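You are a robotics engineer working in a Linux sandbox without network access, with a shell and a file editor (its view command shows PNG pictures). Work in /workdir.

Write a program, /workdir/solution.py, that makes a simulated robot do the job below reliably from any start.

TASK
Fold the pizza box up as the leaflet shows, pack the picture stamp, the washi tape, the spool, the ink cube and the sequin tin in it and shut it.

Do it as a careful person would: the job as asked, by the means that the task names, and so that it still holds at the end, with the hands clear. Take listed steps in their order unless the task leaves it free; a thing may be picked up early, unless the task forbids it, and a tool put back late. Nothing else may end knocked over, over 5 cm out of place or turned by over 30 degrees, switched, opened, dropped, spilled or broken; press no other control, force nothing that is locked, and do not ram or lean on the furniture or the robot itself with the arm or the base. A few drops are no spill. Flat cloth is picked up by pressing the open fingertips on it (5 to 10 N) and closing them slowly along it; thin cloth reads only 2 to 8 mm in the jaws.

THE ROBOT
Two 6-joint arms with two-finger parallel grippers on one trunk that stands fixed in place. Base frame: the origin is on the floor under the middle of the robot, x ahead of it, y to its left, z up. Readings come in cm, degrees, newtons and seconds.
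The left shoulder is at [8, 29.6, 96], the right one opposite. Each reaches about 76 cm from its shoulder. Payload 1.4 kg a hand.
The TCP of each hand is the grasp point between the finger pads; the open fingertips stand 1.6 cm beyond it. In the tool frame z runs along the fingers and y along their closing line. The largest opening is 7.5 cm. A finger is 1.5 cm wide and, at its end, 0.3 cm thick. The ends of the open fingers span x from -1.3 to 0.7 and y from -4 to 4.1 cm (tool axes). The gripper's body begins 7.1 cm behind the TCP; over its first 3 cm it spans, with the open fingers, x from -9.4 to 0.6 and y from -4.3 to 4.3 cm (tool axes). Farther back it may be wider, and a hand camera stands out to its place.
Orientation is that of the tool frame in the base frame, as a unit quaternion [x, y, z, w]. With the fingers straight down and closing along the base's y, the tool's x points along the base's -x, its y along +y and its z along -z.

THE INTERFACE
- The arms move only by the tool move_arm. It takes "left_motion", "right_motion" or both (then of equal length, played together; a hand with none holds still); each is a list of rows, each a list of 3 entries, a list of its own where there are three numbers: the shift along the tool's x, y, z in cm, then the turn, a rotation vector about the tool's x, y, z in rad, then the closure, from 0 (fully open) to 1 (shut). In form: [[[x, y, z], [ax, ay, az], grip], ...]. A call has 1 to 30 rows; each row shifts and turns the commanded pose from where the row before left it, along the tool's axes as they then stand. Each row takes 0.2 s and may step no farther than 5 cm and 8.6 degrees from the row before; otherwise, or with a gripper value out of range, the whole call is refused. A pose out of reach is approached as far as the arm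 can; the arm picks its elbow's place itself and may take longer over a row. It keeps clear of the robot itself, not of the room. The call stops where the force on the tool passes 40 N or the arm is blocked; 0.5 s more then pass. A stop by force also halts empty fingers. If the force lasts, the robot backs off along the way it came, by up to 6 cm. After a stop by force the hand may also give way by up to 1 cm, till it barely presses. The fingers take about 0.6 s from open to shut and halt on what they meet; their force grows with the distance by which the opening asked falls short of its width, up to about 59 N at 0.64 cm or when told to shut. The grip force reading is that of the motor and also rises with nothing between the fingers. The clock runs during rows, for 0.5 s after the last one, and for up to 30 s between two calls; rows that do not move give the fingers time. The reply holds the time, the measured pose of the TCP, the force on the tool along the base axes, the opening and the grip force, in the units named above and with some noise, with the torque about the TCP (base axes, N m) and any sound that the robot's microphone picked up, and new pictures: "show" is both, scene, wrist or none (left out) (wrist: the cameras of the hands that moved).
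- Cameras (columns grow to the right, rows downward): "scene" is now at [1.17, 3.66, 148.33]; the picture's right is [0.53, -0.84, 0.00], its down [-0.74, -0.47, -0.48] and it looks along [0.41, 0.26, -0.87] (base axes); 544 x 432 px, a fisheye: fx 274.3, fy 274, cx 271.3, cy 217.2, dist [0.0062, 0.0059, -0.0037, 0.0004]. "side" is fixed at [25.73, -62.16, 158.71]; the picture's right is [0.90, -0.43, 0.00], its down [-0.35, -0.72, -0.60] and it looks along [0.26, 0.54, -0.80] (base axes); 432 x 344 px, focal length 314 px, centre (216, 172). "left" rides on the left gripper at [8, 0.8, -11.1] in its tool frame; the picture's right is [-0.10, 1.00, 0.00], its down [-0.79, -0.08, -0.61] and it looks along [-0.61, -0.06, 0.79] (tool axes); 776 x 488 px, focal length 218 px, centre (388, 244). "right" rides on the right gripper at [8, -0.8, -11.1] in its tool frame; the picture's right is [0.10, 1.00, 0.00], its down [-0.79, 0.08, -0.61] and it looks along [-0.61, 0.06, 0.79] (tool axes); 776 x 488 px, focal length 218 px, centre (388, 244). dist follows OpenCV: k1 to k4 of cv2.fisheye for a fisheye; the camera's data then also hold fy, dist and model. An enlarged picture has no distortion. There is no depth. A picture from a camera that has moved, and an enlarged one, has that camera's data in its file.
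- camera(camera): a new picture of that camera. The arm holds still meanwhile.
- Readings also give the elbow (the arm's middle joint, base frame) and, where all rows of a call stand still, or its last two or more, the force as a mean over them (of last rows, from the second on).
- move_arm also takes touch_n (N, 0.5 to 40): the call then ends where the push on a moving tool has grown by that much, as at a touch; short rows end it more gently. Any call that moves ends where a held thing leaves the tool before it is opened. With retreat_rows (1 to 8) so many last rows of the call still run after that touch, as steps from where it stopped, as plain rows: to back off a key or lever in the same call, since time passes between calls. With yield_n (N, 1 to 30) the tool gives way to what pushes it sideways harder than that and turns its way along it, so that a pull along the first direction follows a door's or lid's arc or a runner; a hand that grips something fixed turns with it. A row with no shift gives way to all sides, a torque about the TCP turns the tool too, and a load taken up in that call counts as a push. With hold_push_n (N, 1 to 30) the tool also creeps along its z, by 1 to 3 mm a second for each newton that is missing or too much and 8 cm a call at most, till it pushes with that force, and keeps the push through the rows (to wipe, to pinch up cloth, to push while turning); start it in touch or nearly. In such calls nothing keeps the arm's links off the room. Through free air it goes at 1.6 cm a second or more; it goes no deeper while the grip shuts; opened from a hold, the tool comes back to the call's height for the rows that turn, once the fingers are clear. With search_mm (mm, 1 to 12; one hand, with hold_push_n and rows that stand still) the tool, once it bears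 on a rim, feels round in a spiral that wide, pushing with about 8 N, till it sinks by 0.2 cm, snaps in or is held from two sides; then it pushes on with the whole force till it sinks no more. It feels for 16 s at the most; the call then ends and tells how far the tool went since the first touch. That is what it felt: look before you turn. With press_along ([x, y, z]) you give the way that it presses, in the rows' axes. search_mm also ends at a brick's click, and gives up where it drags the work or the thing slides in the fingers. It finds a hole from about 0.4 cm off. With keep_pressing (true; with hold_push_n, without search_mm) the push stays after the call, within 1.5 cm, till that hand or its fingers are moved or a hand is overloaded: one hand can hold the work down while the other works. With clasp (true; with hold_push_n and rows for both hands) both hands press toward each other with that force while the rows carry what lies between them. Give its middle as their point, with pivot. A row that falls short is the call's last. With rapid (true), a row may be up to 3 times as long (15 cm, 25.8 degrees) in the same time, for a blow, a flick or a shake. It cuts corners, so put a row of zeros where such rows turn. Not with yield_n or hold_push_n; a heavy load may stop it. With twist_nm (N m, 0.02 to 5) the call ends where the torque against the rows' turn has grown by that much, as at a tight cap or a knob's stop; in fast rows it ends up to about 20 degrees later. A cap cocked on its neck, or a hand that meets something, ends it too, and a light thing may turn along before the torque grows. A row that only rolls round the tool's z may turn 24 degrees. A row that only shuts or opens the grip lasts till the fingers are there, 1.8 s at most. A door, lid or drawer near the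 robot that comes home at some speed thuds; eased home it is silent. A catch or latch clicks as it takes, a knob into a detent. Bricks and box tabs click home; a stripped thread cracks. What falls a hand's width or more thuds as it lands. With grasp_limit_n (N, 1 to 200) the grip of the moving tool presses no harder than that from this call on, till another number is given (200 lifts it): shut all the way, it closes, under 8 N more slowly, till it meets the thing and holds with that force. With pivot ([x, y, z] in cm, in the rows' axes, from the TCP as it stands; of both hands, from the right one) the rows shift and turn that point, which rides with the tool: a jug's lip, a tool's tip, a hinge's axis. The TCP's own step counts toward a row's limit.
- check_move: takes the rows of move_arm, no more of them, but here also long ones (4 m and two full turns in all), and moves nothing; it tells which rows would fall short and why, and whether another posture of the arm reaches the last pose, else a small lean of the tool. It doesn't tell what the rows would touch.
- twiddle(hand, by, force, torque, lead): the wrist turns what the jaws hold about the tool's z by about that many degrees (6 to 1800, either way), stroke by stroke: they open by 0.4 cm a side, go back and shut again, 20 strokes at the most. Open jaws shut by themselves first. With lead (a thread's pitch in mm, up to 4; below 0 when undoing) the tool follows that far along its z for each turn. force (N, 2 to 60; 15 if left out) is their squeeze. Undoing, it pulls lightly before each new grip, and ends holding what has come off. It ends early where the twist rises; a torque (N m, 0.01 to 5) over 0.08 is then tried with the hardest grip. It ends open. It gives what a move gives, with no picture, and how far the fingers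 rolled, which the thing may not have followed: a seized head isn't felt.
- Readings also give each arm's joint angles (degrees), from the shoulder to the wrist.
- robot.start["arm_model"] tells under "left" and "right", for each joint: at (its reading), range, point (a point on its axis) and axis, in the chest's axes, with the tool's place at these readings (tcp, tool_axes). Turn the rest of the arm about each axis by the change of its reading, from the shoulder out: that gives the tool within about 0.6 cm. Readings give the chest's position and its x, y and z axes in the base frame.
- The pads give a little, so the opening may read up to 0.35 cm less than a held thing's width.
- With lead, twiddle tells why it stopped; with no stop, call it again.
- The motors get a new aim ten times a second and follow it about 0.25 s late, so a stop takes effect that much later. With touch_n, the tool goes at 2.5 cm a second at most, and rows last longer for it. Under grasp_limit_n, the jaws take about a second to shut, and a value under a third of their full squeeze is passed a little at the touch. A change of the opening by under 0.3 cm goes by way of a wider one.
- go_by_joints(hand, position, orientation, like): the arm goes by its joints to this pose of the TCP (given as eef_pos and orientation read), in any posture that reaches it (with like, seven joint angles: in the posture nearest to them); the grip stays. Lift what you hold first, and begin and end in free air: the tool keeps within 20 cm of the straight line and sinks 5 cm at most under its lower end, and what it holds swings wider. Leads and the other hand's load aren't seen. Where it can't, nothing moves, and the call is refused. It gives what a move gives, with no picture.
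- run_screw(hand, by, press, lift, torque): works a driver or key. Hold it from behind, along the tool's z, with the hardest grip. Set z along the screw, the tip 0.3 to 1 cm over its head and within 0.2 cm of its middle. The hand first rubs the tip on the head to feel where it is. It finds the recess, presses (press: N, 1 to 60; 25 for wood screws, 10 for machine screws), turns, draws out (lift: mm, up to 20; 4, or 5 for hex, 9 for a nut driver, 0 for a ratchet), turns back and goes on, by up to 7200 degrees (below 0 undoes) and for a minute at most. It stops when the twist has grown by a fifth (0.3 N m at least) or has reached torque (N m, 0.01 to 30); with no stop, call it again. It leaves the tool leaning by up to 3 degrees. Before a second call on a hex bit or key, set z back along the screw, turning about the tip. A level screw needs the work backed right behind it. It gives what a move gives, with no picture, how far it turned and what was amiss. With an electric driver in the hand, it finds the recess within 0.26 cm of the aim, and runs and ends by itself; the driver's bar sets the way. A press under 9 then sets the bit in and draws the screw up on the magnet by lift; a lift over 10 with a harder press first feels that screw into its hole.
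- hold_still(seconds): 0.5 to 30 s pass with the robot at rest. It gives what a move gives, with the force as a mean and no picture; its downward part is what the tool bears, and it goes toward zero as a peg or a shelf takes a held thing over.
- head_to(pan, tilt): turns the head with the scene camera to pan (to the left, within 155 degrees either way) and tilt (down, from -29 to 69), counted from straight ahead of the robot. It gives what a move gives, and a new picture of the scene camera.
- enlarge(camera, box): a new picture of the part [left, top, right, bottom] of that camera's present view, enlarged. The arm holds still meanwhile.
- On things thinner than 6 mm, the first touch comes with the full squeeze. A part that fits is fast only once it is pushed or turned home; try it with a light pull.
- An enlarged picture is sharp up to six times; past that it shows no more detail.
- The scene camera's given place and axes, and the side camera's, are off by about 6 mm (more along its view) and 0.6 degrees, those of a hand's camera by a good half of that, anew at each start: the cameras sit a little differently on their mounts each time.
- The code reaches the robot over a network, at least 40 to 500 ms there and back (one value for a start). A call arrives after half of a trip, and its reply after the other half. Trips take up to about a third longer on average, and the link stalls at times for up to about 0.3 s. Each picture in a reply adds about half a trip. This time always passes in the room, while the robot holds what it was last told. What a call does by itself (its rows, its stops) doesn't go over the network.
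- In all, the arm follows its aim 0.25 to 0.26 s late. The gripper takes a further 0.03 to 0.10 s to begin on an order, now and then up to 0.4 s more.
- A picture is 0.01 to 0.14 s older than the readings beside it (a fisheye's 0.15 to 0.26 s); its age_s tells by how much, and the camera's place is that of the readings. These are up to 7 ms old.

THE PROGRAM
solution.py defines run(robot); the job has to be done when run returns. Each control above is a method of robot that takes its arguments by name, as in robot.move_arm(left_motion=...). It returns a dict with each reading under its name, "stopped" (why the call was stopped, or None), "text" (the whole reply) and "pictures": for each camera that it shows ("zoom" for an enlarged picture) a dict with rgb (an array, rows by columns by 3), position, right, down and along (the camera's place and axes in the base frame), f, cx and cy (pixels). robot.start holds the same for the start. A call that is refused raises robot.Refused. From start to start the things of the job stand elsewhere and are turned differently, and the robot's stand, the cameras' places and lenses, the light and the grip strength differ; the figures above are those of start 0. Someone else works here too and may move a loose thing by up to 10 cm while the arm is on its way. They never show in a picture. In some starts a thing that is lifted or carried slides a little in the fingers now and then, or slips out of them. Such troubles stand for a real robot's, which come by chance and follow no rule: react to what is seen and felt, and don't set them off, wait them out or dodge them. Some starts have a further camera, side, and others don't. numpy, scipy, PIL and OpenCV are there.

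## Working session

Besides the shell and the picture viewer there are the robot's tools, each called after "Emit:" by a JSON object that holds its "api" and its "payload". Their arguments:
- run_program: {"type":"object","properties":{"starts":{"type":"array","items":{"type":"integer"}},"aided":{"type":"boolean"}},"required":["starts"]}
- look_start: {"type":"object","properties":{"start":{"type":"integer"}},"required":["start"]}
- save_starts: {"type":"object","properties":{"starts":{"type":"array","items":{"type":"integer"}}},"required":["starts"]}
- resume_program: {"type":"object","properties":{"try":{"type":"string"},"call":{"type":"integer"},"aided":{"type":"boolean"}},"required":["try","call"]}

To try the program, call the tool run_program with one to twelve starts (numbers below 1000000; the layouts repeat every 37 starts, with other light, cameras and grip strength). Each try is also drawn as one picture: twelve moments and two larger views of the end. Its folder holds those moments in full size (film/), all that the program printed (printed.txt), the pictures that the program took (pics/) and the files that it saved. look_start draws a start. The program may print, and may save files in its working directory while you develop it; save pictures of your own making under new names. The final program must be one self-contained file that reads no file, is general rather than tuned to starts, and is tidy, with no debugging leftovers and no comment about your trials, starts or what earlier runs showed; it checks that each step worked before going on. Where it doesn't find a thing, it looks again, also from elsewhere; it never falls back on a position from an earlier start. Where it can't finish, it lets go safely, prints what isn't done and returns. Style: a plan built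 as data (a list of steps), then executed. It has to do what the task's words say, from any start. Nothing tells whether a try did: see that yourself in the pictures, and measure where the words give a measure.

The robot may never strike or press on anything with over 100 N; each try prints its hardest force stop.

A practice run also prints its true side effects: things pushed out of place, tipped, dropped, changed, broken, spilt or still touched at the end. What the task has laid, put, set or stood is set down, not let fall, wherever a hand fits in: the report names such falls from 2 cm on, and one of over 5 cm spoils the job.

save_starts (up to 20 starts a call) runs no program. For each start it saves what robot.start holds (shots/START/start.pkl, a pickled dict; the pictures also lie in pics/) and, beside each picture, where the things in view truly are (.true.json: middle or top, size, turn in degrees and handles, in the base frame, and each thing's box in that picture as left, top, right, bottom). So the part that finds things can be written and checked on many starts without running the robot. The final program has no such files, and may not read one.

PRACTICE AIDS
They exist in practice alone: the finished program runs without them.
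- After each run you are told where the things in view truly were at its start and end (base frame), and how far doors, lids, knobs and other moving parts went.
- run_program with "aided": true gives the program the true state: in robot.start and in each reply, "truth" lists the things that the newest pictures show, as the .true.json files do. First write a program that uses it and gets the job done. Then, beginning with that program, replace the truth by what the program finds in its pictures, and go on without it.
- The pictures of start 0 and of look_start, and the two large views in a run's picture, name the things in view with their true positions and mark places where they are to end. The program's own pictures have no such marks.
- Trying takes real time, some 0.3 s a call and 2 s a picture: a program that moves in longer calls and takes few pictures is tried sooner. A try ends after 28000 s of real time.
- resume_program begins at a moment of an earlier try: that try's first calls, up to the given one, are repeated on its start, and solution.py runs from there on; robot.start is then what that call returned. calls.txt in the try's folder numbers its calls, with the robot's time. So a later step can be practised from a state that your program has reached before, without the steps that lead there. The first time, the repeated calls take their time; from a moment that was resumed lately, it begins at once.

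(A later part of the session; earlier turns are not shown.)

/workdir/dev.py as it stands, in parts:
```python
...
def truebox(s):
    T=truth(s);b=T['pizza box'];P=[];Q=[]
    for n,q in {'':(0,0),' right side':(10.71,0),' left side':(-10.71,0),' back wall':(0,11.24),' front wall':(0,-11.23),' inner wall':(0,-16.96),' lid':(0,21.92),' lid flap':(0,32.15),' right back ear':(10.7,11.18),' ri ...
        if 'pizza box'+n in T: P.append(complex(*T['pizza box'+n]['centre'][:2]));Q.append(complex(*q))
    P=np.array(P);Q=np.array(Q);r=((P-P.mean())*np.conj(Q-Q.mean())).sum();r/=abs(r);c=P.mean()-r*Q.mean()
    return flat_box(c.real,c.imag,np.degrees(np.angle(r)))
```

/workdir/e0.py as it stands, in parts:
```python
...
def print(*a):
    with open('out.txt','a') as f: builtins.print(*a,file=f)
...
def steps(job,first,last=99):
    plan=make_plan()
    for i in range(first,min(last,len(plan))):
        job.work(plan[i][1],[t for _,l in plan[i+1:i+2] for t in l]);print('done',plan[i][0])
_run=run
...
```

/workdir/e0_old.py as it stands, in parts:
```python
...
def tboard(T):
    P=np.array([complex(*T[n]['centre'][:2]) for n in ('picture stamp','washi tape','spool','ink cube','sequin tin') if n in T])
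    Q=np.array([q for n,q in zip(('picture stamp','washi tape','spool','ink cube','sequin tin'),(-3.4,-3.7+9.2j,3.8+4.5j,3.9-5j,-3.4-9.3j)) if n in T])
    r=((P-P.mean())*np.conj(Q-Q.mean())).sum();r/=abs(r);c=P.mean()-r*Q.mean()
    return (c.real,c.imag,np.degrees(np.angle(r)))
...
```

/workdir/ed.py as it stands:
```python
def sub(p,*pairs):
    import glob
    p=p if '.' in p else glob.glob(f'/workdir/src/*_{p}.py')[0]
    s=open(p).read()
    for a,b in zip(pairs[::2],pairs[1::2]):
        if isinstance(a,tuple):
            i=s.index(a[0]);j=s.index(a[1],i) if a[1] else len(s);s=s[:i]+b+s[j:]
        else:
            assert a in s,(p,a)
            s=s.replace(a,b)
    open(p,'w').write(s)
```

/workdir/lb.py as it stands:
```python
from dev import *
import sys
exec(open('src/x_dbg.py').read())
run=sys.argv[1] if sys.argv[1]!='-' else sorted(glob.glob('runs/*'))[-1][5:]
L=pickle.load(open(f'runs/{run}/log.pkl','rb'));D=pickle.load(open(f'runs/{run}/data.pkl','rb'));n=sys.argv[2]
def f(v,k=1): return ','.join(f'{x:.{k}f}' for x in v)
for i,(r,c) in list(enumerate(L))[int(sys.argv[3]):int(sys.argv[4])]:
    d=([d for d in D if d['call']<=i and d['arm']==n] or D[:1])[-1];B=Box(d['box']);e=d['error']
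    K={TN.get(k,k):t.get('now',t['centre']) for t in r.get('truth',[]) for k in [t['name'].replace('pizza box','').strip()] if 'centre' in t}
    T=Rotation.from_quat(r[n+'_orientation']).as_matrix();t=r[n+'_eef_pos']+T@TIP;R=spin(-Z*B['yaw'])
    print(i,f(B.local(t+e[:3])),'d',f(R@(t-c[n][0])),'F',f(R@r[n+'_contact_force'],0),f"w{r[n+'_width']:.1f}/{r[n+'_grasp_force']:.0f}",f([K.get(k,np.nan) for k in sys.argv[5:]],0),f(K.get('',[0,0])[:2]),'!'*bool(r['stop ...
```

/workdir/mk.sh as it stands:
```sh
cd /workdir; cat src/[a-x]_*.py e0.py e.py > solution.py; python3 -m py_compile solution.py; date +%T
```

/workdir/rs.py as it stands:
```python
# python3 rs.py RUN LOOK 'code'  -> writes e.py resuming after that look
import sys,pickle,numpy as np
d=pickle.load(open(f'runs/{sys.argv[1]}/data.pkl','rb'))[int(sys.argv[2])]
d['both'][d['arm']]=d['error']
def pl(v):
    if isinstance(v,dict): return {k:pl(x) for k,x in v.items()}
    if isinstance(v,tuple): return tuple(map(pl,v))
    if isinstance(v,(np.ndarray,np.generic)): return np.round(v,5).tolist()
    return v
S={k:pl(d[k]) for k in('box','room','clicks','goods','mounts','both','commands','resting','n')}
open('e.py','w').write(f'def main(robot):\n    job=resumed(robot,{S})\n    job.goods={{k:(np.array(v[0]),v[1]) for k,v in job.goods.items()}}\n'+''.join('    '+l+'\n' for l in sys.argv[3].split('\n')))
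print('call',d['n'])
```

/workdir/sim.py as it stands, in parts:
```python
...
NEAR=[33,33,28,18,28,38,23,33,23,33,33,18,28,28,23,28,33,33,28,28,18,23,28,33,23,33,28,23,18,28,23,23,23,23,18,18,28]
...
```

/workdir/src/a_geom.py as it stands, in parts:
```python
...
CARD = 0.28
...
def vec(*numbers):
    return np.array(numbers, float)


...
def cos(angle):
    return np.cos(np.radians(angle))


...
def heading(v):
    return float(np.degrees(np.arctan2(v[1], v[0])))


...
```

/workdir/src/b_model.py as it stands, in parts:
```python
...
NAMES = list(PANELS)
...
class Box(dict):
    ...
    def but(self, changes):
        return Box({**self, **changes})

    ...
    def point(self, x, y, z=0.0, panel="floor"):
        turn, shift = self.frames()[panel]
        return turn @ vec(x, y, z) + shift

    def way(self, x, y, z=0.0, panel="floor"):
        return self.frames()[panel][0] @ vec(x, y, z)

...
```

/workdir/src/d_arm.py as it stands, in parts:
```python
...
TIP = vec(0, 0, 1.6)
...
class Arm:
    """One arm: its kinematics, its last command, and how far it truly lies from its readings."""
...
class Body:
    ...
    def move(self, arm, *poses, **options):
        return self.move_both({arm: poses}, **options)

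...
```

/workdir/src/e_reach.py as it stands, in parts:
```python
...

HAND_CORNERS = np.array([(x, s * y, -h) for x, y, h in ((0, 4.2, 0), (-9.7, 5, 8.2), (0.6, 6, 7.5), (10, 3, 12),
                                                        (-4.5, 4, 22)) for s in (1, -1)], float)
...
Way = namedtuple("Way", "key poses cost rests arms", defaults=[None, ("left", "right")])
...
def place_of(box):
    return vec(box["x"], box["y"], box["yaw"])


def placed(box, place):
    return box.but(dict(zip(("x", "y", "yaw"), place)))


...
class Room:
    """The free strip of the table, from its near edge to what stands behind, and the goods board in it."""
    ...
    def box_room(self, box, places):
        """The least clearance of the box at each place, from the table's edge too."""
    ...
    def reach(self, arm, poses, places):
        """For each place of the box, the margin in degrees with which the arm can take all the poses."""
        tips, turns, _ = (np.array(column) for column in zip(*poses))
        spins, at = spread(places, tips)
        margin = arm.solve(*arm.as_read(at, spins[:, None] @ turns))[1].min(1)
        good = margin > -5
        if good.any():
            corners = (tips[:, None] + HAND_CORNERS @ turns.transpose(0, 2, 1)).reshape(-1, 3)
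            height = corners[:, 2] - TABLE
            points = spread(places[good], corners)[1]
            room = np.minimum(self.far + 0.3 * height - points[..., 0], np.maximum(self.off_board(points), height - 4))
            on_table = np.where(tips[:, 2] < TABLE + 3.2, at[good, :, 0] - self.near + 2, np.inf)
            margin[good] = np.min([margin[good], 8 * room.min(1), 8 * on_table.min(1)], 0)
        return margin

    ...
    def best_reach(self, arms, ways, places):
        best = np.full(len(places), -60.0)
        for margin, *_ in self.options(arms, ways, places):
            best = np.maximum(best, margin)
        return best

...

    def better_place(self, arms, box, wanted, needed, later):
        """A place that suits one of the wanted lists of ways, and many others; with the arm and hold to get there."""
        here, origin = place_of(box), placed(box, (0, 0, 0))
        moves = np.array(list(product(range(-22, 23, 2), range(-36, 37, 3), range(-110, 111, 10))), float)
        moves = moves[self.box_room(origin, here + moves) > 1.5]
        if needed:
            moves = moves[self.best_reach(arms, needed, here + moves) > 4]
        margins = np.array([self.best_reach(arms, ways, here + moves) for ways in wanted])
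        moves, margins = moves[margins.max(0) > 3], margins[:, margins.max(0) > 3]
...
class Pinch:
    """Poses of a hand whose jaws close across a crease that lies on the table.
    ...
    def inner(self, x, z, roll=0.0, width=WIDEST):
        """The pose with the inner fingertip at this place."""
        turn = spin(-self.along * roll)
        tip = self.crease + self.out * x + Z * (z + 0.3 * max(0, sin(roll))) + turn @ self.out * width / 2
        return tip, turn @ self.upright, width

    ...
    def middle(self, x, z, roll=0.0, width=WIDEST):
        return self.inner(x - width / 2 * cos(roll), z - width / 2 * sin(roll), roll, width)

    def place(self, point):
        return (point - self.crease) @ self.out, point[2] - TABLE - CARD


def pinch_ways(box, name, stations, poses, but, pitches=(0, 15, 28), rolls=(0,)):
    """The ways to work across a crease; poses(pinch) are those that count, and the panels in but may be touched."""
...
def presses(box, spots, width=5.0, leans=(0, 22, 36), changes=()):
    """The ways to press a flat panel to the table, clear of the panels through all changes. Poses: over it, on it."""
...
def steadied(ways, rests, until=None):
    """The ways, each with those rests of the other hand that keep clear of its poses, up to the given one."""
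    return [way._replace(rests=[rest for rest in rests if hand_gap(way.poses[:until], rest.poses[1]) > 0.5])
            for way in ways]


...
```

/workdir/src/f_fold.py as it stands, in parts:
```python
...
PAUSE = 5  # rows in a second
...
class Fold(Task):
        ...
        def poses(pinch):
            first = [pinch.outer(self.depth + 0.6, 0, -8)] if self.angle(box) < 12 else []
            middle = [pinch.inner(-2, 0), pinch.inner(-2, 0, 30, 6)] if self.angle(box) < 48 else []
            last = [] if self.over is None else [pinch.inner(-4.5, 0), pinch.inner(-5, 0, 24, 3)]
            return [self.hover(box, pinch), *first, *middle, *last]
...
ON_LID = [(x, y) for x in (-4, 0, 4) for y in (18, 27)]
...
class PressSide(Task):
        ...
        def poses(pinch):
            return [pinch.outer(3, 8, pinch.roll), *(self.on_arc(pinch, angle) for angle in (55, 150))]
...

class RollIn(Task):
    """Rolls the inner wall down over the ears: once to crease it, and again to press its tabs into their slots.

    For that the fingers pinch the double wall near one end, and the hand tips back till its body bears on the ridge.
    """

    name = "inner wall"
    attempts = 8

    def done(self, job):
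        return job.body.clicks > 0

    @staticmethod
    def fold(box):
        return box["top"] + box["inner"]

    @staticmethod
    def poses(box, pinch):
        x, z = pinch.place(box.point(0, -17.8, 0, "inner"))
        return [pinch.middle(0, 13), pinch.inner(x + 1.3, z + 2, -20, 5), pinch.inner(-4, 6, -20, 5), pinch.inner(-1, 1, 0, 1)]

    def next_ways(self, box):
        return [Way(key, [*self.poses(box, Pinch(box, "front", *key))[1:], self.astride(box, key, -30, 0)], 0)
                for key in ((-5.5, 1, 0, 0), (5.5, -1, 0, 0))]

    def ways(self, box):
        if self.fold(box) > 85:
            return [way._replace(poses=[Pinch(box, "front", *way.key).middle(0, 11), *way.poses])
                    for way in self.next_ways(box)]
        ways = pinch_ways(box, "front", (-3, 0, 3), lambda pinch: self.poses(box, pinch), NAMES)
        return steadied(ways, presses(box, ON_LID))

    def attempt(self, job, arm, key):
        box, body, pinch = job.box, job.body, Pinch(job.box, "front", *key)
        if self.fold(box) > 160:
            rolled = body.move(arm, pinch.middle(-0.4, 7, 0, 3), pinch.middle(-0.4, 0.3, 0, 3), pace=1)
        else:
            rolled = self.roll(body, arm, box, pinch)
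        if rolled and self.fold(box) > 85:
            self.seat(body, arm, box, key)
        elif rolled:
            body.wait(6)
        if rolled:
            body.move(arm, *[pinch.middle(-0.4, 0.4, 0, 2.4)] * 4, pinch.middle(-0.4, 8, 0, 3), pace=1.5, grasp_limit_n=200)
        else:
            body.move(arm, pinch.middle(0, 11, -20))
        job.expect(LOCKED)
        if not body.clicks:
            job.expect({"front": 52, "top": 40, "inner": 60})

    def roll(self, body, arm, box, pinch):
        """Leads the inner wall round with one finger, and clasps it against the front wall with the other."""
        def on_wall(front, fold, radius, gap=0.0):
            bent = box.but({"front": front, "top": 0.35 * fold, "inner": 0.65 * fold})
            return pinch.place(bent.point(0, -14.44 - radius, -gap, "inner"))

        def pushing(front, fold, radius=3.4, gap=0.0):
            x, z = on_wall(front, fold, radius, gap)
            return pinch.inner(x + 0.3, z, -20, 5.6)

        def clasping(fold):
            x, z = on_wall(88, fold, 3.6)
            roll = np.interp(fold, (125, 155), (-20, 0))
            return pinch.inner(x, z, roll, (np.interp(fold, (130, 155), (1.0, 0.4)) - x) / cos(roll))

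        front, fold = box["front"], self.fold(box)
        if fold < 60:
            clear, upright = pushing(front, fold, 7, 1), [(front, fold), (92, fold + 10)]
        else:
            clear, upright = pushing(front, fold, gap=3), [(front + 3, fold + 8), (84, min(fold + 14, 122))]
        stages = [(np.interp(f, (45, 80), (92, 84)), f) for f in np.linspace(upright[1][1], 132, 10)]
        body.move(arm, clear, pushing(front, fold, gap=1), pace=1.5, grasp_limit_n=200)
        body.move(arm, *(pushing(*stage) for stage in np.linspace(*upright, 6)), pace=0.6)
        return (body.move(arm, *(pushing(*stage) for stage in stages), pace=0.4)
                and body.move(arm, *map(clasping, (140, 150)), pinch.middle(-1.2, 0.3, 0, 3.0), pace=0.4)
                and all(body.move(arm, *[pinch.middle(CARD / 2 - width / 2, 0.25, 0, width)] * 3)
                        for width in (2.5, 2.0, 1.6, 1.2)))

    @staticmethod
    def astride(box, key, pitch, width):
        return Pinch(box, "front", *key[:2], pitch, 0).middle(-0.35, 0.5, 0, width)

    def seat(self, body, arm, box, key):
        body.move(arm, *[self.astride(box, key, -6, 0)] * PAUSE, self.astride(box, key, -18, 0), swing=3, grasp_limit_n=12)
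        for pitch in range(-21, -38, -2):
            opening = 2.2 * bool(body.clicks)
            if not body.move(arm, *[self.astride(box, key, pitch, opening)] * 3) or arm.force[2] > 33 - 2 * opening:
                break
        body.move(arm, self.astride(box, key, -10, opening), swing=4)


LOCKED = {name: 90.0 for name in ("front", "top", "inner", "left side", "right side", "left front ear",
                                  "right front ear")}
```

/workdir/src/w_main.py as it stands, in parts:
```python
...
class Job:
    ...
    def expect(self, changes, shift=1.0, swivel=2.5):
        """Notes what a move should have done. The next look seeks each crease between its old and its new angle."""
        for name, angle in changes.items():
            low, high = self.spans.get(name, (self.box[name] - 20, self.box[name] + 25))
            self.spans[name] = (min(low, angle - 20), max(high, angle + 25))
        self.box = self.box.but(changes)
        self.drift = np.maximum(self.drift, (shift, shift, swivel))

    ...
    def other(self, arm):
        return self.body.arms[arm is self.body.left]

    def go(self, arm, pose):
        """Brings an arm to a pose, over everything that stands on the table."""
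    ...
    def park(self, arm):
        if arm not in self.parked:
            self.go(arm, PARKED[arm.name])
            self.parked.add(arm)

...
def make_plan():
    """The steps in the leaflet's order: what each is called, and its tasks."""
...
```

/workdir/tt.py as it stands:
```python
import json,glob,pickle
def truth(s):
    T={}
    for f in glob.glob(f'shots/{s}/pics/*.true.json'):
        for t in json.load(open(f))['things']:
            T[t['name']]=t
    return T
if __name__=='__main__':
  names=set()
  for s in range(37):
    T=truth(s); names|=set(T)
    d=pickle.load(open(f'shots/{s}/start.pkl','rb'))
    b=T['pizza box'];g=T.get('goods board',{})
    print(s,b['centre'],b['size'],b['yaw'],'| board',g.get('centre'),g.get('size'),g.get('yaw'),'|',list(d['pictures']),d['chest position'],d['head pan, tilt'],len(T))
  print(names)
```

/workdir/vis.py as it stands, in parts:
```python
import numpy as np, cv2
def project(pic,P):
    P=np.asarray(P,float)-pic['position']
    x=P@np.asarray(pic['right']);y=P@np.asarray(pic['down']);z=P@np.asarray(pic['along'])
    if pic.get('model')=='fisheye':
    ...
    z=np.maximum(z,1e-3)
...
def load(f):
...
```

```bash
cd /workdir && python3 lb.py 082_start8 right 1 56 front top inner 'right front ear' 'left front ear'| cut -c1-100;  python3 lb.py 082_start8 right 58 66 'right wing'; python3 lb.py 081_start8 right 9 17 front top inner
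```

```text
1 5.4,-8.5,11.3 d -0.1,0.1,-0.0 F 2,3,-1 w7.4/0 51,30,71,85,85 37.5,-17.5 
2 5.8,-12.4,6.4 d 0.3,-0.0,0.1 F -3,-4,-1 w5.6/0 51,30,71,85,85 37.5,-17.5 
3 5.7,-8.2,4.0 d 0.2,0.3,0.2 F -3,-4,1 w5.6/0 73,35,87,89,88 37.5,-17.8 
4 5.9,-8.1,3.6 d 0.4,0.7,0.7 F 0,1,8 w5.6/0 75,32,91,89,89 37.5,-17.8 
5 5.9,-7.1,2.2 d 0.4,0.3,1.6 F 1,1,-2 w2.9/2 88,32,117,90,90 37.4,-17.7 !
6 5.5,-7.6,0.7 d -0.0,-0.1,0.1 F 3,2,1 w3.0/1 89,32,121,90,90 37.7,-17.3 
7 5.5,-7.7,0.6 d -0.0,-0.1,0.1 F 1,1,0 w2.5/1 90,35,124,90,90 37.7,-17.4 
8 5.4,-7.9,0.6 d -0.1,-0.1,0.1 F 0,-1,0 w1.7/5 90,40,128,90,90 37.8,-17.7 
9 5.4,-7.9,0.6 d -0.1,0.1,0.1 F 1,-0,1 w1.9/2 90,42,125,90,90 37.8,-17.5 !
10 5.5,-8.0,0.5 d -0.0,-0.0,-0.0 F -1,0,2 w1.9/2 90,42,125,90,90 37.9,-17.5 
11 5.4,-8.2,0.5 d -0.1,0.0,-0.0 F -0,0,1 w1.2/1 90,54,122,90,90 37.9,-17.6 !
12 5.4,-8.2,0.5 d -0.1,-0.0,-0.0 F -2,-2,0 w1.2/2 90,54,122,90,90 37.9,-17.6 
13 5.5,-8.3,1.2 d -0.0,0.0,0.3 F 5,2,7 w0.9/20 90,59,120,90,90 38.1,-17.5 
14 5.4,-8.2,1.9 d -0.1,0.1,0.9 F 1,-1,18 w0.9/20 90,60,120,90,90 38.2,-17.5 
15 5.4,-8.2,2.2 d -0.1,0.1,1.2 F 2,-0,24 w0.9/20 90,60,119,90,90 38.2,-17.5 
16 5.4,-8.1,2.5 d -0.1,0.2,1.5 F 4,-1,26 w0.9/20 90,61,119,90,90 38.3,-17.5 
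17 5.4,-8.1,2.7 d -0.1,0.2,1.6 F 3,-1,30 w0.9/20 90,62,118,90,90 38.3,-17.5 
18 5.3,-8.1,3.1 d -0.2,0.2,2.0 F 3,1,34 w0.9/20 90,63,117,90,90 38.4,-17.5 
19 5.7,-8.3,1.0 d 0.2,-0.0,0.1 F -6,-3,-1 w0.9/19 90,64,116,90,90 38.0,-17.6 
20 5.6,-8.2,8.1 d 0.1,0.0,-0.2 F -1,-0,-1 w2.8/2 88,46,108,90,90 37.8,-16.4 
21 5.5,-8.6,11.2 d 0.0,0.0,-0.1 F 0,1,-1 w7.5/0 52,35,74,86,85 37.8,-16.6 
22 5.4,-12.2,6.0 d -0.1,0.0,0.0 F 1,-1,1 w5.6/0 52,35,74,86,85 37.8,-16.6 
23 6.0,-8.2,4.1 d 0.5,0.4,0.7 F -3,-5,9 w5.6/0 72,39,80,88,107 37.5,-17.5 
24 6.0,-8.1,4.0 d 0.5,0.8,1.1 F 0,-1,13 w5.6/1 73,38,80,88,108 37.5,-17.5 
25 6.4,-6.8,4.6 d 0.9,0.7,4.0 F -1,-2,15 w3.5/10 75,15,108,89,89 37.4,-17.8 !
26 5.4,-8.8,10.9 d -0.1,-0.1,-0.4 F 6,5,0 w7.5/0 52,27,74,86,86 37.5,-17.9 
27 5.3,-8.7,10.8 d -0.2,-0.1,-0.5 F -3,-2,-0 w7.5/0 52,27,74,86,86 37.5,-17.9 
28 5.5,-12.5,5.9 d -0.0,-0.1,-0.4 F -7,-6,-2 w5.6/0 52,27,74,86,86 37.5,-17.9 
29 5.7,-8.2,3.7 d 0.2,0.4,0.0 F 0,-2,7 w5.6/1 75,33,86,89,108 37.5,-17.9 
30 5.9,-8.1,3.6 d 0.4,0.8,0.7 F -0,-1,12 w5.6/1 76,32,86,89,108 37.5,-17.9 
31 6.8,-4.8,3.9 d 1.3,2.7,3.4 F 4,1,5 w4.3/5 76,7,114,90,90 36.6,-20.7 !
32 5.3,-9.5,11.1 d -0.2,-0.9,-0.1 F 4,4,-1 w7.5/0 51,10,74,86,85 37.0,-20.6 
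33 5.2,-9.3,11.1 d -0.3,-0.6,-0.2 F 2,1,-3 w7.5/0 51,10,74,86,85 37.0,-20.6 
34 5.4,-8.7,11.3 d -0.1,-0.1,-0.0 F 0,-0,-0 w7.5/0 51,10,74,86,85 37.0,-20.6 
35 5.4,-13.5,6.8 d -0.1,-0.0,-0.1 F -2,-2,1 w5.5/0 51,10,74,86,85 37.0,-20.6 
36 5.5,-8.4,4.6 d 0.0,-0.0,-0.2 F -5,-4,-0 w5.5/0 68,18,96,87,87 37.0,-21.6 
37 5.7,-8.0,3.6 d 0.2,0.8,0.7 F -1,-1,11 w5.6/1 74,20,103,90,90 37.0,-21.6 
38 5.9,-6.8,1.7 d 0.4,0.7,1.1 F -1,-1,-1 w3.2/1 88,27,121,90,90 36.8,-21.0 !
39 5.6,-7.3,0.8 d 0.1,0.1,0.2 F 1,1,4 w3.0/1 89,28,124,90,90 37.0,-20.7 
40 5.5,-7.5,0.6 d -0.0,0.0,0.1 F 4,1,2 w2.3/4 90,29,132,90,90 37.2,-20.8 
41 5.4,-7.6,0.6 d -0.1,0.1,0.1 F -6,-2,-0 w2.2/4 90,34,128,90,90 37.2,-20.8 !
42 5.6,-7.8,0.6 d 0.1,-0.0,0.0 F -0,-1,1 w1.8/8 91,37,130,90,90 37.2,-20.7 
43 5.5,-8.1,0.5 d -0.0,-0.1,-0.0 F -0,0,-0 w1.9/3 90,42,125,90,90 37.3,-20.5 !
44 5.5,-7.9,0.4 d 0.0,0.1,-0.1 F -1,-1,-1 w1.5/7 91,44,127,90,90 37.2,-20.7 
45 5.5,-8.1,0.5 d 0.0,0.1,-0.1 F -0,0,-0 w1.2/2 90,54,122,90,90 37.3,-20.8 !
46 5.5,-8.1,0.5 d 0.0,0.1,-0.0 F -0,0,-0 w1.2/2 90,54,122,90,90 37.3,-20.8 
47 5.4,-8.4,1.2 d -0.1,-0.1,0.2 F 5,2,5 w0.9/8 90,59,120,90,90 37.7,-20.4 
48 5.3,-8.4,1.7 d -0.2,-0.1,0.7 F -0,-1,15 w0.9/10 90,60,119,90,90 37.7,-20.4 
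49 5.3,-8.4,2.1 d -0.2,-0.1,1.1 F 3,0,22 w0.9/10 90,61,119,90,90 37.7,-20.4 
50 5.4,-8.2,2.4 d -0.1,0.1,1.3 F 2,-1,26 w0.9/11 90,67,113,90,90 37.8,-20.4 
51 5.5,-8.1,2.5 d -0.0,0.2,1.5 F 1,-1,28 w0.9/12 90,80,100,90,90 37.9,-20.5 
52 5.5,-8.1,3.0 d 0.0,0.2,1.9 F 1,-0,10 w2.2/0 90,83,96,90,90 38.4,-20.2 !
53 5.7,-8.3,0.6 d 0.2,-0.0,-0.3 F -5,-2,-3 w2.2/0 90,83,96,90,90 38.3,-20.2 
54 5.6,-8.3,7.6 d 0.1,-0.1,-0.7 F -2,-2,-3 w3.0/0 90,83,96,90,90 38.3,-20.3 
55 5.5,-8.8,10.9 d -0.0,-0.2,-0.4 F -2,-1,-0 w7.5/0 90,83,96,90,90 38.3,-20.3 
58 8.9,23.4,1.4 d 0.0,0.0,-0.4 F -1,-1,3 w7.5/0 1 38.3,-20.3 
59 8.8,23.2,0.1 d 1.7,-0.2,-0.4 F 7,0,7 w7.5/0 1 38.3,-20.3 
60 8.3,23.1,-0.0 d 2.2,-0.3,-0.4 F 8,1,10 w7.5/0 1 38.4,-20.1 
61 7.7,23.0,-0.0 d 2.2,-0.4,-0.4 F 7,-0,9 w7.5/0 1 38.6,-20.0 
62 8.6,23.0,-0.6 d -1.7,-0.8,0.7 F -4,2,30 w7.5/0 1 38.6,-20.0 
63 8.1,23.1,-0.1 d -2.2,-0.7,1.2 F -0,2,15 w7.2/0 1 38.5,-20.0 !
64 8.5,22.9,0.5 d 0.4,-0.1,-0.5 F 2,-0,-1 w7.5/0 1 38.5,-20.0 
65 9.3,23.3,3.7 d 0.4,-0.1,-0.5 F 1,-1,-0 w7.5/0 1 38.5,-20.0 
9 5.6,-12.4,6.5 d 0.1,0.1,0.1 F 4,4,1 w5.6/0 51,30,71 37.5,-17.5 
10 5.6,-8.3,4.0 d 0.1,0.2,0.2 F -2,-3,1 w5.6/0 74,35,86 37.5,-17.7 
11 5.8,-8.3,3.5 d 0.3,0.6,0.6 F -0,1,7 w5.6/1 76,33,90 37.5,-17.7 
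12 5.9,-7.3,2.5 d 0.4,0.2,1.9 F 1,2,0 w3.0/2 88,32,115 37.4,-17.7 !
13 5.5,-7.5,0.6 d -0.0,-0.0,0.0 F 6,3,3 w3.2/5 88,30,119 37.5,-17.4 
14 5.4,-7.6,0.6 d -0.1,-0.0,0.1 F 1,-0,-1 w2.5/1 90,33,126 37.7,-17.6 
15 5.4,-7.8,0.6 d -0.1,0.0,0.1 F 0,0,1 w2.0/1 90,40,126 37.7,-17.8 
16 5.4,-8.1,0.7 d -0.1,-0.1,0.1 F 3,1,1 w1.4/8 91,46,126 37.8,-17.7 
```

```bash
cd /workdir; cat > t6.py <<'E'
import sys
args=sys.argv[1:];sys.argv=sys.argv[:1]
from sim import *
def one(n):
    T=truth(n);room=Room(NEAR[n]+.5,NEAR[n]+35.5,tboard(T));st=pickle.load(open(f'shots/{n}/start.pkl','rb'))
    arms=[Arm(a,st) for a in('left','right')];b=truebox(n)
    o=placed(b,(0,0,0)).but({**LOCKED,'left back ear':90,'right back ear':90});o1=o.but({'front':50,'top':5,'inner':5})
    P=place_of(b)+np.array(list(product(range(-22,23,2),range(-36,37,2),range(-80,81,10))),float)
    P2=P[room.box_room(o,P)>1.0];P1=P[room.box_room(o1,P)>1.5];R=RollIn();out=''
    for arm in arms:
      for key in ((-5.5,1),(5.5,-1)):
        ways=[Way((*key,p,0),R.poses(o1,Pinch(o1,'front',*key,p,0)),0.1*p,None,(arm.name,)) for p in(0,15,28)]
        m1=room.best_reach(arms,steadied(ways,presses(o1,ON_LID)),P1);A=P1[m1>3]
        sp=[R.astride(o,key,p,0) for p in(-6,-30)]
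        B=P2[room.reach(arm,sp,P2)>0]
        if len(A):
            d=np.linalg.norm((A[:,None]-B[None])*(1,1,.3),axis=-1) if len(B) else None
            out+=f" {arm.name[0]}{key[1]}: {len(A)},{len(B)} both {(room.reach(arm,sp,A)>0).sum()}"+(f" d{d.min():.0f}" if len(B) else '')
    print(n,NEAR[n],np.round(room.board),out,flush=True)
if __name__=='__main__': Pool(2).map(one,list(map(int,args)) or range(37),1)
E
time python3 t6.py | sort -n
```

```text
0 33 [ 51.  18. -65.]  l1: 3,30 both 3 d0 l-1: 225,14 both 2 d0
1 33 [52. 21. 74.]  r1: 342,177 both 114 d0
2 28 [ 47.  37. 137.]  l1: 17,76 both 17 d0 l-1: 491,197 both 74 d0
3 18 [41. 34. 41.]  l1: 13,15 both 0 d4 l-1: 131,109 both 40 d0
4 28 [  51.   18. -106.]  l1: 12,63 both 12 d0 l-1: 270,79 both 14 d0
5 38 [60. 24. 55.]  l1: 3,27 both 3 d0 l-1: 301,19 both 9 d0
6 23 [  45.   21. -159.]  l1: 12,52 both 3 d0 l-1: 124,50 both 1 d0
7 33 [51. 25. 52.]  l1: 7,54 both 7 d0 l-1: 353,62 both 35 d0
8 23 [ 47.  25. -85.]  l1: 19,40 both 6 d0 l-1: 227,101 both 40 d0
9 33 [ 49.  20. 157.]  l1: 3,27 both 3 d0 l-1: 167,12 both 2 d0
10 33 [ 54.   7. 100.]  l-1: 47,1 both 0 d7
11 18 [  36.   25. -108.]  l1: 8,12 both 0 d4 l-1: 97,51 both 14 d0
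12 28 [50. 29. 63.]  l1: 9,52 both 9 d0 l-1: 426,153 both 69 d0
13 28 [ 49.  13. 104.]  l1: 4,57 both 4 d0 l-1: 160,29 both 0 d2
14 23 [ 33.  27. 174.]  l1: 16,40 both 6 d0 l-1: 189,83 both 15 d0
15 28 [51. 24. 23.]  l1: 17,77 both 17 d0 l-1: 278,134 both 22 d0
16 33 [ 60.  14. 164.]  l1: 5,37 both 5 d0 l-1: 137,36 both 11 d0
17 33 [  51.   18. -160.]  l1: 5,35 both 5 d0 l-1: 137,21 both 4 d0
18 28 [ 45.  20. 139.]  l1: 8,76 both 8 d0 l-1: 203,51 both 0 d2
19 28 [55. 18. 95.]  r1: 313,314 both 192 d0
20 18 [  41.   20. -123.]  l1: 4,23 both 0 d2 l-1: 86,34 both 6 d0
21 23 [  47.   14. -139.]  l1: 26,40 both 3 d0 l-1: 99,44 both 2 d0
22 28 [  46.   20. -167.]  l1: 15,53 both 15 d0 l-1: 199,40 both 2 d0
23 33 [ 51.  28. -74.]  r1: 450,224 both 165 d0
24 23 [  41.   27. -145.]  l1: 25,60 both 5 d0 l-1: 184,103 both 19 d0
25 33 [55. 23. 35.]  l1: 3,64 both 3 d0 l-1: 298,81 both 18 d0
26 28 [ 50.  13. -65.]  l1: 9,39 both 9 d0 l-1: 124,21 both 0 d3
27 23 [45. 26. 58.]  r1: 248,397 both 218 d0
28 18 [  39.   16. -179.]  l1: 5,17 both 0 d2 l-1: 50,11 both 1 d0
29 28 [51. 21. 80.]  l1: 19,66 both 19 d0 l-1: 331,106 both 23 d0
30 23 [46. 26. 75.]  l1: 18,55 both 2 d0 l-1: 239,135 both 46 d0
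31 23 [49. 30. -3.]  l1: 24,51 both 3 d0 l-1: 229,127 both 37 d0
32 23 [ 42.  26. 120.]  l1: 20,56 both 11 d0 l-1: 203,87 both 19 d0
33 23 [ 46.  21. -17.]  l1: 21,43 both 8 d0 l-1: 151,40 both 9 d0
34 18 [ 37.  10. -25.]  l1: 3,8 both 0 d4 l-1: 16,0 both 0
35 18 [ 43.   4. -85.]  l1: 1,7 both 0 d6 l-1: 16,0 both 0
36 28 [ 49.  29. -51.]  l1: 12,72 both 12 d0 l-1: 339,125 both 31 d0
real	0m29.380s
user	0m53.155s
sys	0m3.066s
```

```bash
cd /workdir && python3 - <<'E'
from dev import *
for run,a,b in(('082_start8',46,53),('081_start8',18,24)):
  L=pickle.load(open(f'runs/{run}/log.pkl','rb'))
  for r,c in L[a:b]:
    T=Rotation.from_quat(r['right_orientation']).as_matrix()
    print(np.degrees(np.arcsin(T[2,0])).round(1),np.degrees(np.arcsin(c['right'][1][2,0])).round(1),(r['right_eef_pos']+T@TIP)[2].round(2),r['right_contact_force'],r['right_moment'],r['right_width'],r['right_joint angles'])
E
sed -i 's/for p in(-6,-30)/for p in(-6,-22)/; s/5\.5/6.2/g' t6.py; python3 t6.py | sort -n | cut -c1-90
```

```text
2.5 2.4 74.63 [0.3, -0.2, -0.1] [0.02, 0.02, 0.0] 1.23 [29.2, 34.8, 0.0, 113.4, 33.4, 87.4, 30.4]
19.8 20.4 75.3 [-5.2, -1.6, 5.3] [0.01, -0.81, 0.0] 0.91 [25.9, 49.0, 0.0, 92.2, 56.2, 80.0, 25.4]
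22.7 23.4 75.83 [0.2, 1.1, 14.9] [-0.07, -2.22, -0.01] 0.9 [25.4, 50.9, 0.0, 88.6, 60.5, 79.0, 24.4]
24.9 25.4 76.29 [-3.1, -0.2, 22.2] [-0.21, -3.04, 0.0] 0.9 [25.0, 52.5, 0.0, 85.6, 64.1, 78.3, 23.8]
27.4 27.4 76.52 [-2.4, 0.9, 26.2] [-0.15, -3.68, 0.0] 0.91 [24.6, 54.5, 0.0, 82.8, 67.5, 77.8, 23.0]
29.6 29.4 76.69 [-0.9, 1.0, 27.5] [-0.1, -3.77, -0.07] 0.91 [24.2, 56.2, 0.0, 80.4, 70.2, 77.0, 22.3]
29.8 31.4 77.12 [-1.0, 0.1, 9.6] [-0.01, -1.12, 0.05] 2.22 [24.4, 56.0, 0.0, 80.0, 71.3, 77.4, 22.3]
1.7 2.2 74.62 [-0.1, -1.8, 2.9] [-0.04, 0.07, 0.02] 1.15 [33.2, 38.0, 0.0, 107.1, 35.7, 88.0, 36.0]
19.7 20.2 75.26 [-5.7, -2.3, 5.8] [-0.05, -0.8, -0.04] 0.91 [29.0, 52.1, 0.0, 85.8, 58.4, 78.6, 30.3]
22.6 23.2 75.82 [-4.6, -1.8, 16.6] [-0.05, -2.04, -0.12] 0.91 [28.6, 54.4, 0.0, 81.4, 63.4, 77.8, 29.3]
24.3 25.2 76.14 [-3.8, -1.5, 23.3] [-0.18, -3.02, -0.11] 0.91 [28.3, 55.7, 0.0, 79.0, 66.1, 77.3, 28.9]
26.9 27.2 76.46 [-1.6, -0.3, 25.1] [-0.19, -3.38, -0.07] 0.92 [27.8, 57.9, 0.0, 75.7, 69.9, 76.4, 28.0]
28.8 29.2 76.66 [-0.2, 0.7, 27.3] [-0.23, -3.71, -0.06] 0.91 [27.5, 59.6, 0.0, 72.9, 72.8, 75.8, 27.5]
0 33 [ 51.  18. -65.]  l1: 3,34 both 3 d0 l-1: 235,45 both 6 d0
1 33 [52. 21. 74.]  r1: 355,406 both 249 d0
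2 28 [ 47.  37. 137.]  l1: 20,100 both 20 d0 l-1: 520,339 both 157 d0
3 18 [41. 34. 41.]  l1: 10,49 both 6 d0 l-1: 126,156 both 74 d0
4 28 [  51.   18. -106.]  l1: 17,67 both 17 d0 l-1: 306,165 both 45 d0
5 38 [60. 24. 55.]  l1: 3,37 both 3 d0 l-1: 318,56 both 32 d0
6 23 [  45.   21. -159.]  l1: 21,95 both 21 d0 l-1: 139,91 both 17 d0
7 33 [51. 25. 52.]  l1: 14,53 both 14 d0 l-1: 371,113 both 55 d0
8 23 [ 47.  25. -85.]  l1: 18,93 both 18 d0 l-1: 241,186 both 77 d0
9 33 [ 49.  20. 157.]  l1: 3,33 both 3 d0 l-1: 178,37 both 2 d0
10 33 [ 54.   7. 100.]  l-1: 51,6 both 0 d5
11 18 [  36.   25. -108.]  l1: 7,55 both 5 d0 l-1: 104,105 both 41 d0
12 28 [50. 29. 63.]  l1: 15,68 both 15 d0 l-1: 461,310 both 123 d0
13 28 [ 49.  13. 104.]  l1: 4,63 both 4 d0 l-1: 165,72 both 5 d0
14 23 [ 33.  27. 174.]  l1: 22,104 both 22 d0 l-1: 234,157 both 47 d0
15 28 [51. 24. 23.]  l1: 20,98 both 20 d0 l-1: 290,210 both 47 d0
16 33 [ 60.  14. 164.]  l1: 7,47 both 7 d0 l-1: 140,41 both 8 d0
17 33 [  51.   18. -160.]  l1: 10,35 both 10 d0 l-1: 149,27 both 7 d0
18 28 [ 45.  20. 139.]  l1: 14,91 both 14 d0 l-1: 225,108 both 11 d0
19 28 [55. 18. 95.]  r1: 307,514 both 271 d0
20 18 [  41.   20. -123.]  l1: 13,50 both 7 d0 l-1: 82,69 both 20 d0
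21 23 [  47.   14. -139.]  l1: 23,86 both 16 d0 l-1: 105,81 both 12 d0
22 28 [  46.   20. -167.]  l1: 14,50 both 14 d0 l-1: 212,95 both 11 d0
23 33 [ 51.  28. -74.]  r1: 466,459 both 319 d0
24 23 [  41.   27. -145.]  l1: 25,100 both 22 d0 l-1: 179,150 both 42 d0
25 33 [55. 23. 35.]  l1: 1,61 both 1 d0 l-1: 334,138 both 55 d0
26 28 [ 50.  13. -65.]  l1: 9,38 both 9 d0 l-1: 138,49 both 1 d0
27 23 [45. 26. 58.]  r1: 275,533 both 273 d0
28 18 [  39.   16. -179.]  l1: 8,34 both 2 d0 l-1: 55,33 both 4 d0
29 28 [51. 21. 80.]  l1: 17,77 both 17 d0 l-1: 337,195 both 63 d0
30 23 [46. 26. 75.]  l1: 22,84 both 17 d0 l-1: 252,224 both 85 d0
31 23 [49. 30. -3.]  l1: 26,102 both 20 d0 l-1: 243,221 both 74 d0
32 23 [ 42.  26. 120.]  l1: 16,76 both 16 d0 l-1: 197,143 both 45 d0
33 23 [ 46.  21. -17.]  l1: 20,94 both 20 d0 l-1: 150,94 both 19 d0
34 18 [ 37.  10. -25.]  l1: 2,18 both 0 d4 l-1: 8,7 both 0 d6
35 18 [ 43.   4. -85.]  l1: 1,26 both 0 d2 l-1: 15,8 both 0 d5
36 28 [ 49.  29. -51.]  l1: 18,69 both 18 d0 l-1: 347,197 both 63 d0
```

```bash
cd /workdir && python3 - <<'E'
from ed import sub
sub('fold',("class RollIn","LOCKED = "),
'''class RollIn(Task):
    """Rolls the inner wall down over the ears, and presses its tabs into their slots without letting it go.

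    For that the fingers pinch the double wall near one end, and the hand tips back till its body bears on the ridge.
    """

    name = "inner wall"
    attempts = 6
    TIPPED = -23

    def __init__(self):
        self.stayed = 0

    def done(self, job):
        return job.body.clicks > 0 or self.stayed > 2

    @staticmethod
    def fold(box):
        return box["top"] + box["inner"]

    def ways(self, box):
        def poses(pinch):
            x, z = pinch.place(box.point(0, -17.8, 0, "inner"))
            return [pinch.middle(0, 13), pinch.inner(x + 1.3, z + 2, -20, 5), pinch.inner(-4, 6, -20, 5),
                    pinch.inner(-1, 1, 0, 1)]
        ways = pinch_ways(box, "front", (-5.6, 5.6), poses, NAMES, (0, 7, 14))
        return steadied([way for way in ways if way.key[0] * way.key[1] < 0], presses(box, ON_LID))

    def attempt(self, job, arm, key):
        box, body, pinch = job.box, job.body, Pinch(job.box, "front", *key)
        if self.fold(box) > 160:
            rolled = body.move(arm, pinch.middle(-0.4, 7, 0, 3), pinch.middle(-0.4, 0.3, 0, 3), pace=1)
        else:
            rolled = self.roll(body, arm, box, pinch)
        if rolled:
            body.move(arm, *[self.astride(box, key, key[2])] * PAUSE, grasp_limit_n=12)
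            job.park(job.other(arm))
            self.draw_near(job, arm, key)
            self.seat(body, arm, job.box, key)
        else:
            body.move(arm, pinch.middle(0, 11, -20))
        job.expect(LOCKED, 1.5, 4)
        if not body.clicks:
            job.expect({"front": 52, "top": 35, "inner": 70})

    def check(self, job, arm, way):
        super().check(job, arm, way)
        self.stayed += self.fold(job.box) > 165

    def roll(self, body, arm, box, pinch):
        """Leads the inner wall round with one finger, and clasps it against the front wall with the other."""
        def on_wall(front, fold, radius, gap=0.0):
            bent = box.but({"front": front, "top": 0.35 * fold, "inner": 0.65 * fold})
            return pinch.place(bent.point(0, -14.44 - radius, -gap, "inner"))

        def pushing(front, fold, radius=3.4, gap=0.0):
            x, z = on_wall(front, fold, radius, gap)
            return pinch.inner(x + 0.3, z, -20, 5.6)

        def raising(front, fold, gap=0.0):
            x, z = on_wall(front, fold, 3.4, gap)
            span = vec(*pinch.place(box.but({"front": front}).point(0, -12.8, -gap, "front"))) - (x, z)
            return pinch.inner(x, z, heading(span), np.linalg.norm(span))

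        def clasping(fold):
            x, z = on_wall(88, fold, 3.6)
            roll = np.interp(fold, (125, 155), (-20, 0))
            return pinch.inner(x, z, roll, (np.interp(fold, (130, 155), (1.0, 0.4)) - x) / cos(roll))

        front, fold = box["front"], self.fold(box)
        if fold < 60:
            body.move(arm, pushing(front, fold, 7, 1), pushing(front, fold, gap=1), pace=1.5, grasp_limit_n=200)
            body.move(arm, *(pushing(*stage) for stage in np.linspace((front, fold), (92, fold + 10), 6)), pace=0.6)
            stages = [pushing(np.interp(f, (45, 80), (92, 84)), f) for f in np.linspace(fold + 10, 132, 10)]
        else:
            body.move(arm, raising(front, fold, 2), raising(front, fold, 0.7), pace=1.5, grasp_limit_n=200)
            stages = [raising(*stage) for stage in (*np.linspace((front, fold - 5), (90, fold - 5), 6), (90, 125))]
        return (body.move(arm, *stages, pace=0.4)
                and body.move(arm, *map(clasping, (140, 150)), pinch.middle(-1.2, 0.3, 0, 3.0), pace=0.4)
                and all(body.move(arm, *[pinch.middle(CARD / 2 - width / 2, 0.25, 0, width)] * 3)
                        for width in (2.5, 2.0, 1.6, 1.2)))

    @staticmethod
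    def astride(box, key, pitch, z=0.5, width=0.0):
        return Pinch(box, "front", *key[:2], pitch, 0).middle(-0.35, z, 0, width)

    def draw_near(self, job, arm, key):
        """Draws the box by the pinched wall to where the hand can tip back."""
        origin, pitches = placed(job.box, (0, 0, 0)), np.linspace(key[2], -14, 7)
        poses = [self.astride(origin, key, pitch) for pitch in (*pitches[:-1], self.TIPPED - 1)]
        places = job.room.drawing(arm, job.box, poses)
        job.body.move(arm, *(self.astride(placed(job.box, place), key, pitch) for place, pitch in zip(places, pitches)),
                      pace=1, swing=3)
        job.box = placed(job.box, places[-1])

    def seat(self, body, arm, box, key):
        """Bears down on the ridge. The pinch has to be light, or it would hold the inner wall up."""
        def tipped(z, width=0.0):
            return self.astride(box, key, self.TIPPED, z, width)

        for squeeze in (7, 9, 6):
            body.move(arm, *[self.astride(box, key, -14, width=1.35)] * 3)
            body.move(arm, *[self.astride(box, key, -14)] * 2 * PAUSE, tipped(0.9), swing=3, grasp_limit_n=squeeze)
            for z in np.arange(0.4, -1.6, -0.3):
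                if not body.move(arm, *[tipped(z)] * 2) or body.clicks or arm.force[2] > 32:
                    break
            if body.clicks:
                body.move(arm, *[tipped(z + 0.1, 2.2)] * PAUSE)
                break
        body.move(arm, *[self.astride(box, key, -10, width=2.4)] * 3, self.astride(box, key, 0, 8, 3),
                  pace=1.5, swing=4, grasp_limit_n=200)


''')
sub('reach',
"HAND_CORNERS = np.array([(x, s * y, -h) for x, y, h in ((0, 4.2, 0), (-9.7","HAND_CORNERS = np.array([(x, s * y, -h) for x, y, h in ((0, 0.5, 0), (-9.7",
"        tips, turns, _ = (np.array(column) for column in zip(*poses))","        tips, turns, widths = (np.array(column) for column in zip(*poses))",
"            corners = (tips[:, None] + HAND_CORNERS @ turns.transpose(0, 2, 1)).reshape(-1, 3)\n",
"            hands = HAND_CORNERS * (1 + widths[:, None, None] * (HAND_CORNERS[:, 2:] == 0))\n            corners = (tips[:, None] + hands @ turns.transpose(0, 2, 1)).reshape(-1, 3)\n",
"    def better_place(",'''    def drawing(self, arm, box, poses):
        """The best straight row of places, from where the box stands, at which the arm takes one pose after the other."""
        moves = np.array(list(product(range(-20, 21, 2), range(-24, 25, 2), range(-48, 49, 6))), float)
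        rows = place_of(box) + np.linspace(0, 1, len(poses))[:, None, None] * moves
        origin = placed(box, (0, 0, 0))
        margin = np.min([np.minimum(self.reach(arm, [pose], places), 3 * self.box_room(origin, places))
                         for pose, places in zip(poses[2:], rows[2:])], 0)
        return rows[:, np.argmax(np.minimum(margin, 8) - 0.1 * np.linalg.norm(moves * (1, 1, 0.4), axis=1))]

    def better_place(''')
sub('e0.py',"    plan=make_plan()\n","    plan=make_plan()\n    for t in plan[6][1]: t.job=job\n")
E
python3 sim.py 8 14 10 35 34 20; python3 rs.py 082_start8 22 'try: steps(job,6,7)
except Trouble as t: print(t)
steps(job,7)' && sh mk.sh
```

```text
14 cpu 26 clock 930 bad 1 ||lc||||||||
8 cpu 27 clock 935 bad 0 ||lc||||||||
35 cpu 27 clock 1010 bad 4 rc||rc||rc||||rc||
10 cpu 29 clock 1034 bad 2 rc||rc||rc||rc||rc||
34 cpu 28 clock 1038 bad 3 ||rcrc|rc|rc||||rc||
20 cpu 28 clock 981 bad 0 ||||rc||||||
call 452
21:55:42
```

Emit:
{"api": "resume_program", "payload": {"try": "082_start8", "call": 452, "aided": true}}

```text
start 8: the program ran to its end; ended at 1669 s after 285 calls; force stops 4, the hardest at 46 N; side effects: none; picture: runs/083_start8/film.png
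truly, at the start (base frame, cm): pizza box middle [39.3, -10.4, 74.1], turned 179.0 degrees; picture stamp middle [46.9, 28.5, 75.9], turned -79.0 degrees; pizza box inside top [39.3, -10.6, 74.3], turned 179.0 degrees; washi tape middle [56.1, 29.5, 75.7], turned -85.0 degrees; spool middle [52.2, 21.7, 76.3], turned -85.0 degrees; ink cube middle [42.6, 20.6, 75.8], turned -94.0 degrees; sequin tin middle [37.8, 27.6, 75.9], turned -85.0 degrees; pizza box right side middle [28.6, -10.2, 74.1], turned to -0.0 degrees (shut 90.0, open 0.0); pizza box right front ear middle [28.9, 1.1, 74.1], turned to -0.0 degrees (shut 90.0, open 0.0); pizza box front wall middle [39.6, 0.8, 74.1], turned to -0.0 degrees (shut 90.0, open 0.0); pizza box wall top middle [39.6, 3.7, 74.1], turned to -0.0 degrees (shut 90.0, open 0.0); pizza box right back ear middle [28.4, -21.4, 74.1], turned to 0.0 degrees (shut 90.0, open 0.0); pizza box inner wall middle [39.7, 6.6, 74.1], turned to -0.0 degrees (shut 90.0, open 0.0); pizza box back wall middle [39.1, -21.6, 74.1], turned to -0.0 degrees (shut 90.0, open 0.0); pizza box left side middle [50.0, -10.6, 74.1], turned to -0.0 degrees (shut 90.0, open 0.0); pizza box left front ear middle [50.3, 0.6, 74.1], turned to -0.0 degrees (shut 90.0, open 0.0)
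truly, at the end (base frame, cm): pizza box middle [39.9, -11.7, 74.1], turned -174.0 degrees; picture stamp middle [36.5, -13.3, 75.4], turned -95.0 degrees; pizza box inside top [40.0, -11.9, 74.3], turned -174.0 degrees; washi tape middle [43.1, -14.7, 75.2], turned -87.0 degrees; spool middle [42.6, -10.7, 76.2], turned 160.0 degrees; ink cube middle [43.1, -6.5, 75.3], turned -84.0 degrees; sequin tin middle [36.7, -7.9, 75.4], turned 169.0 degrees; pizza box lid flap middle [40.6, -18.2, 91.5], turned to 88.1 degrees (shut 90.0, open 0.0); pizza box wall top middle [39.1, -3.4, 79.4], turned to 73.5 degrees (shut 90.0, open 0.0); pizza box inner wall middle [39.1, -3.8, 76.9], turned to 105.4 degrees (shut 90.0, open 0.0); pizza box front wall middle [39.1, -3.1, 76.7], turned to 89.7 degrees (shut 90.0, open 0.0); pizza box lid middle [41.1, -22.6, 84.2], turned to 80.8 degrees (shut 90.0, open 0.0); pizza box left front ear middle [44.4, -2.9, 76.8], turned to 89.6 degrees (shut 90.0, open 0.0); pizza box right front ear middle [33.9, -4.0, 76.7], turned to 89.6 degrees (shut 90.0, open 0.0); pizza box left side middle [48.1, -10.9, 76.7], turned to 88.7 degrees (shut 90.0, open 0.0); pizza box left lid wing middle [48.3, -19.9, 84.0], turned to 97.2 degrees (shut 90.0, open 0.0)
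truly, parts that move: pizza box right side turns from 90 (shut) to 0 (open) degrees: -0 at the start, -0 to 91.5 on the way, 89.2 at the end; pizza box right front ear turns from 90 (shut) to 0 (open) degrees: -0 at the start, -0 to 90.1 on the way, 89.6 at the end; pizza box front wall turns from 90 (shut) to 0 (open) degrees: -0 at the start, -0 to 90.6 on the way, 89.7 at the end; pizza box wall top turns from 90 (shut) to 0 (open) degrees: -0 at the start, -0 to 83.3 on the way, 73.5 at the end; pizza box right back ear turns from 90 (shut) to 0 (open) degrees: 0 at the start, 0 to 128.3 on the way, 101.9 at the end; pizza box inner wall turns from 90 (shut) to 0 (open) degrees: -0 at the start, -0 to 132.2 on the way, 105.4 at the end; pizza box back wall turns from 90 (shut) to 0 (open) degrees: -0 at the start, -0.3 to 90.5 on the way, 26.3 at the end; pizza box left side turns from 90 (shut) to 0 (open) degrees: -0 at the start, -0 to 92.1 on the way, 88.7 at the end
```

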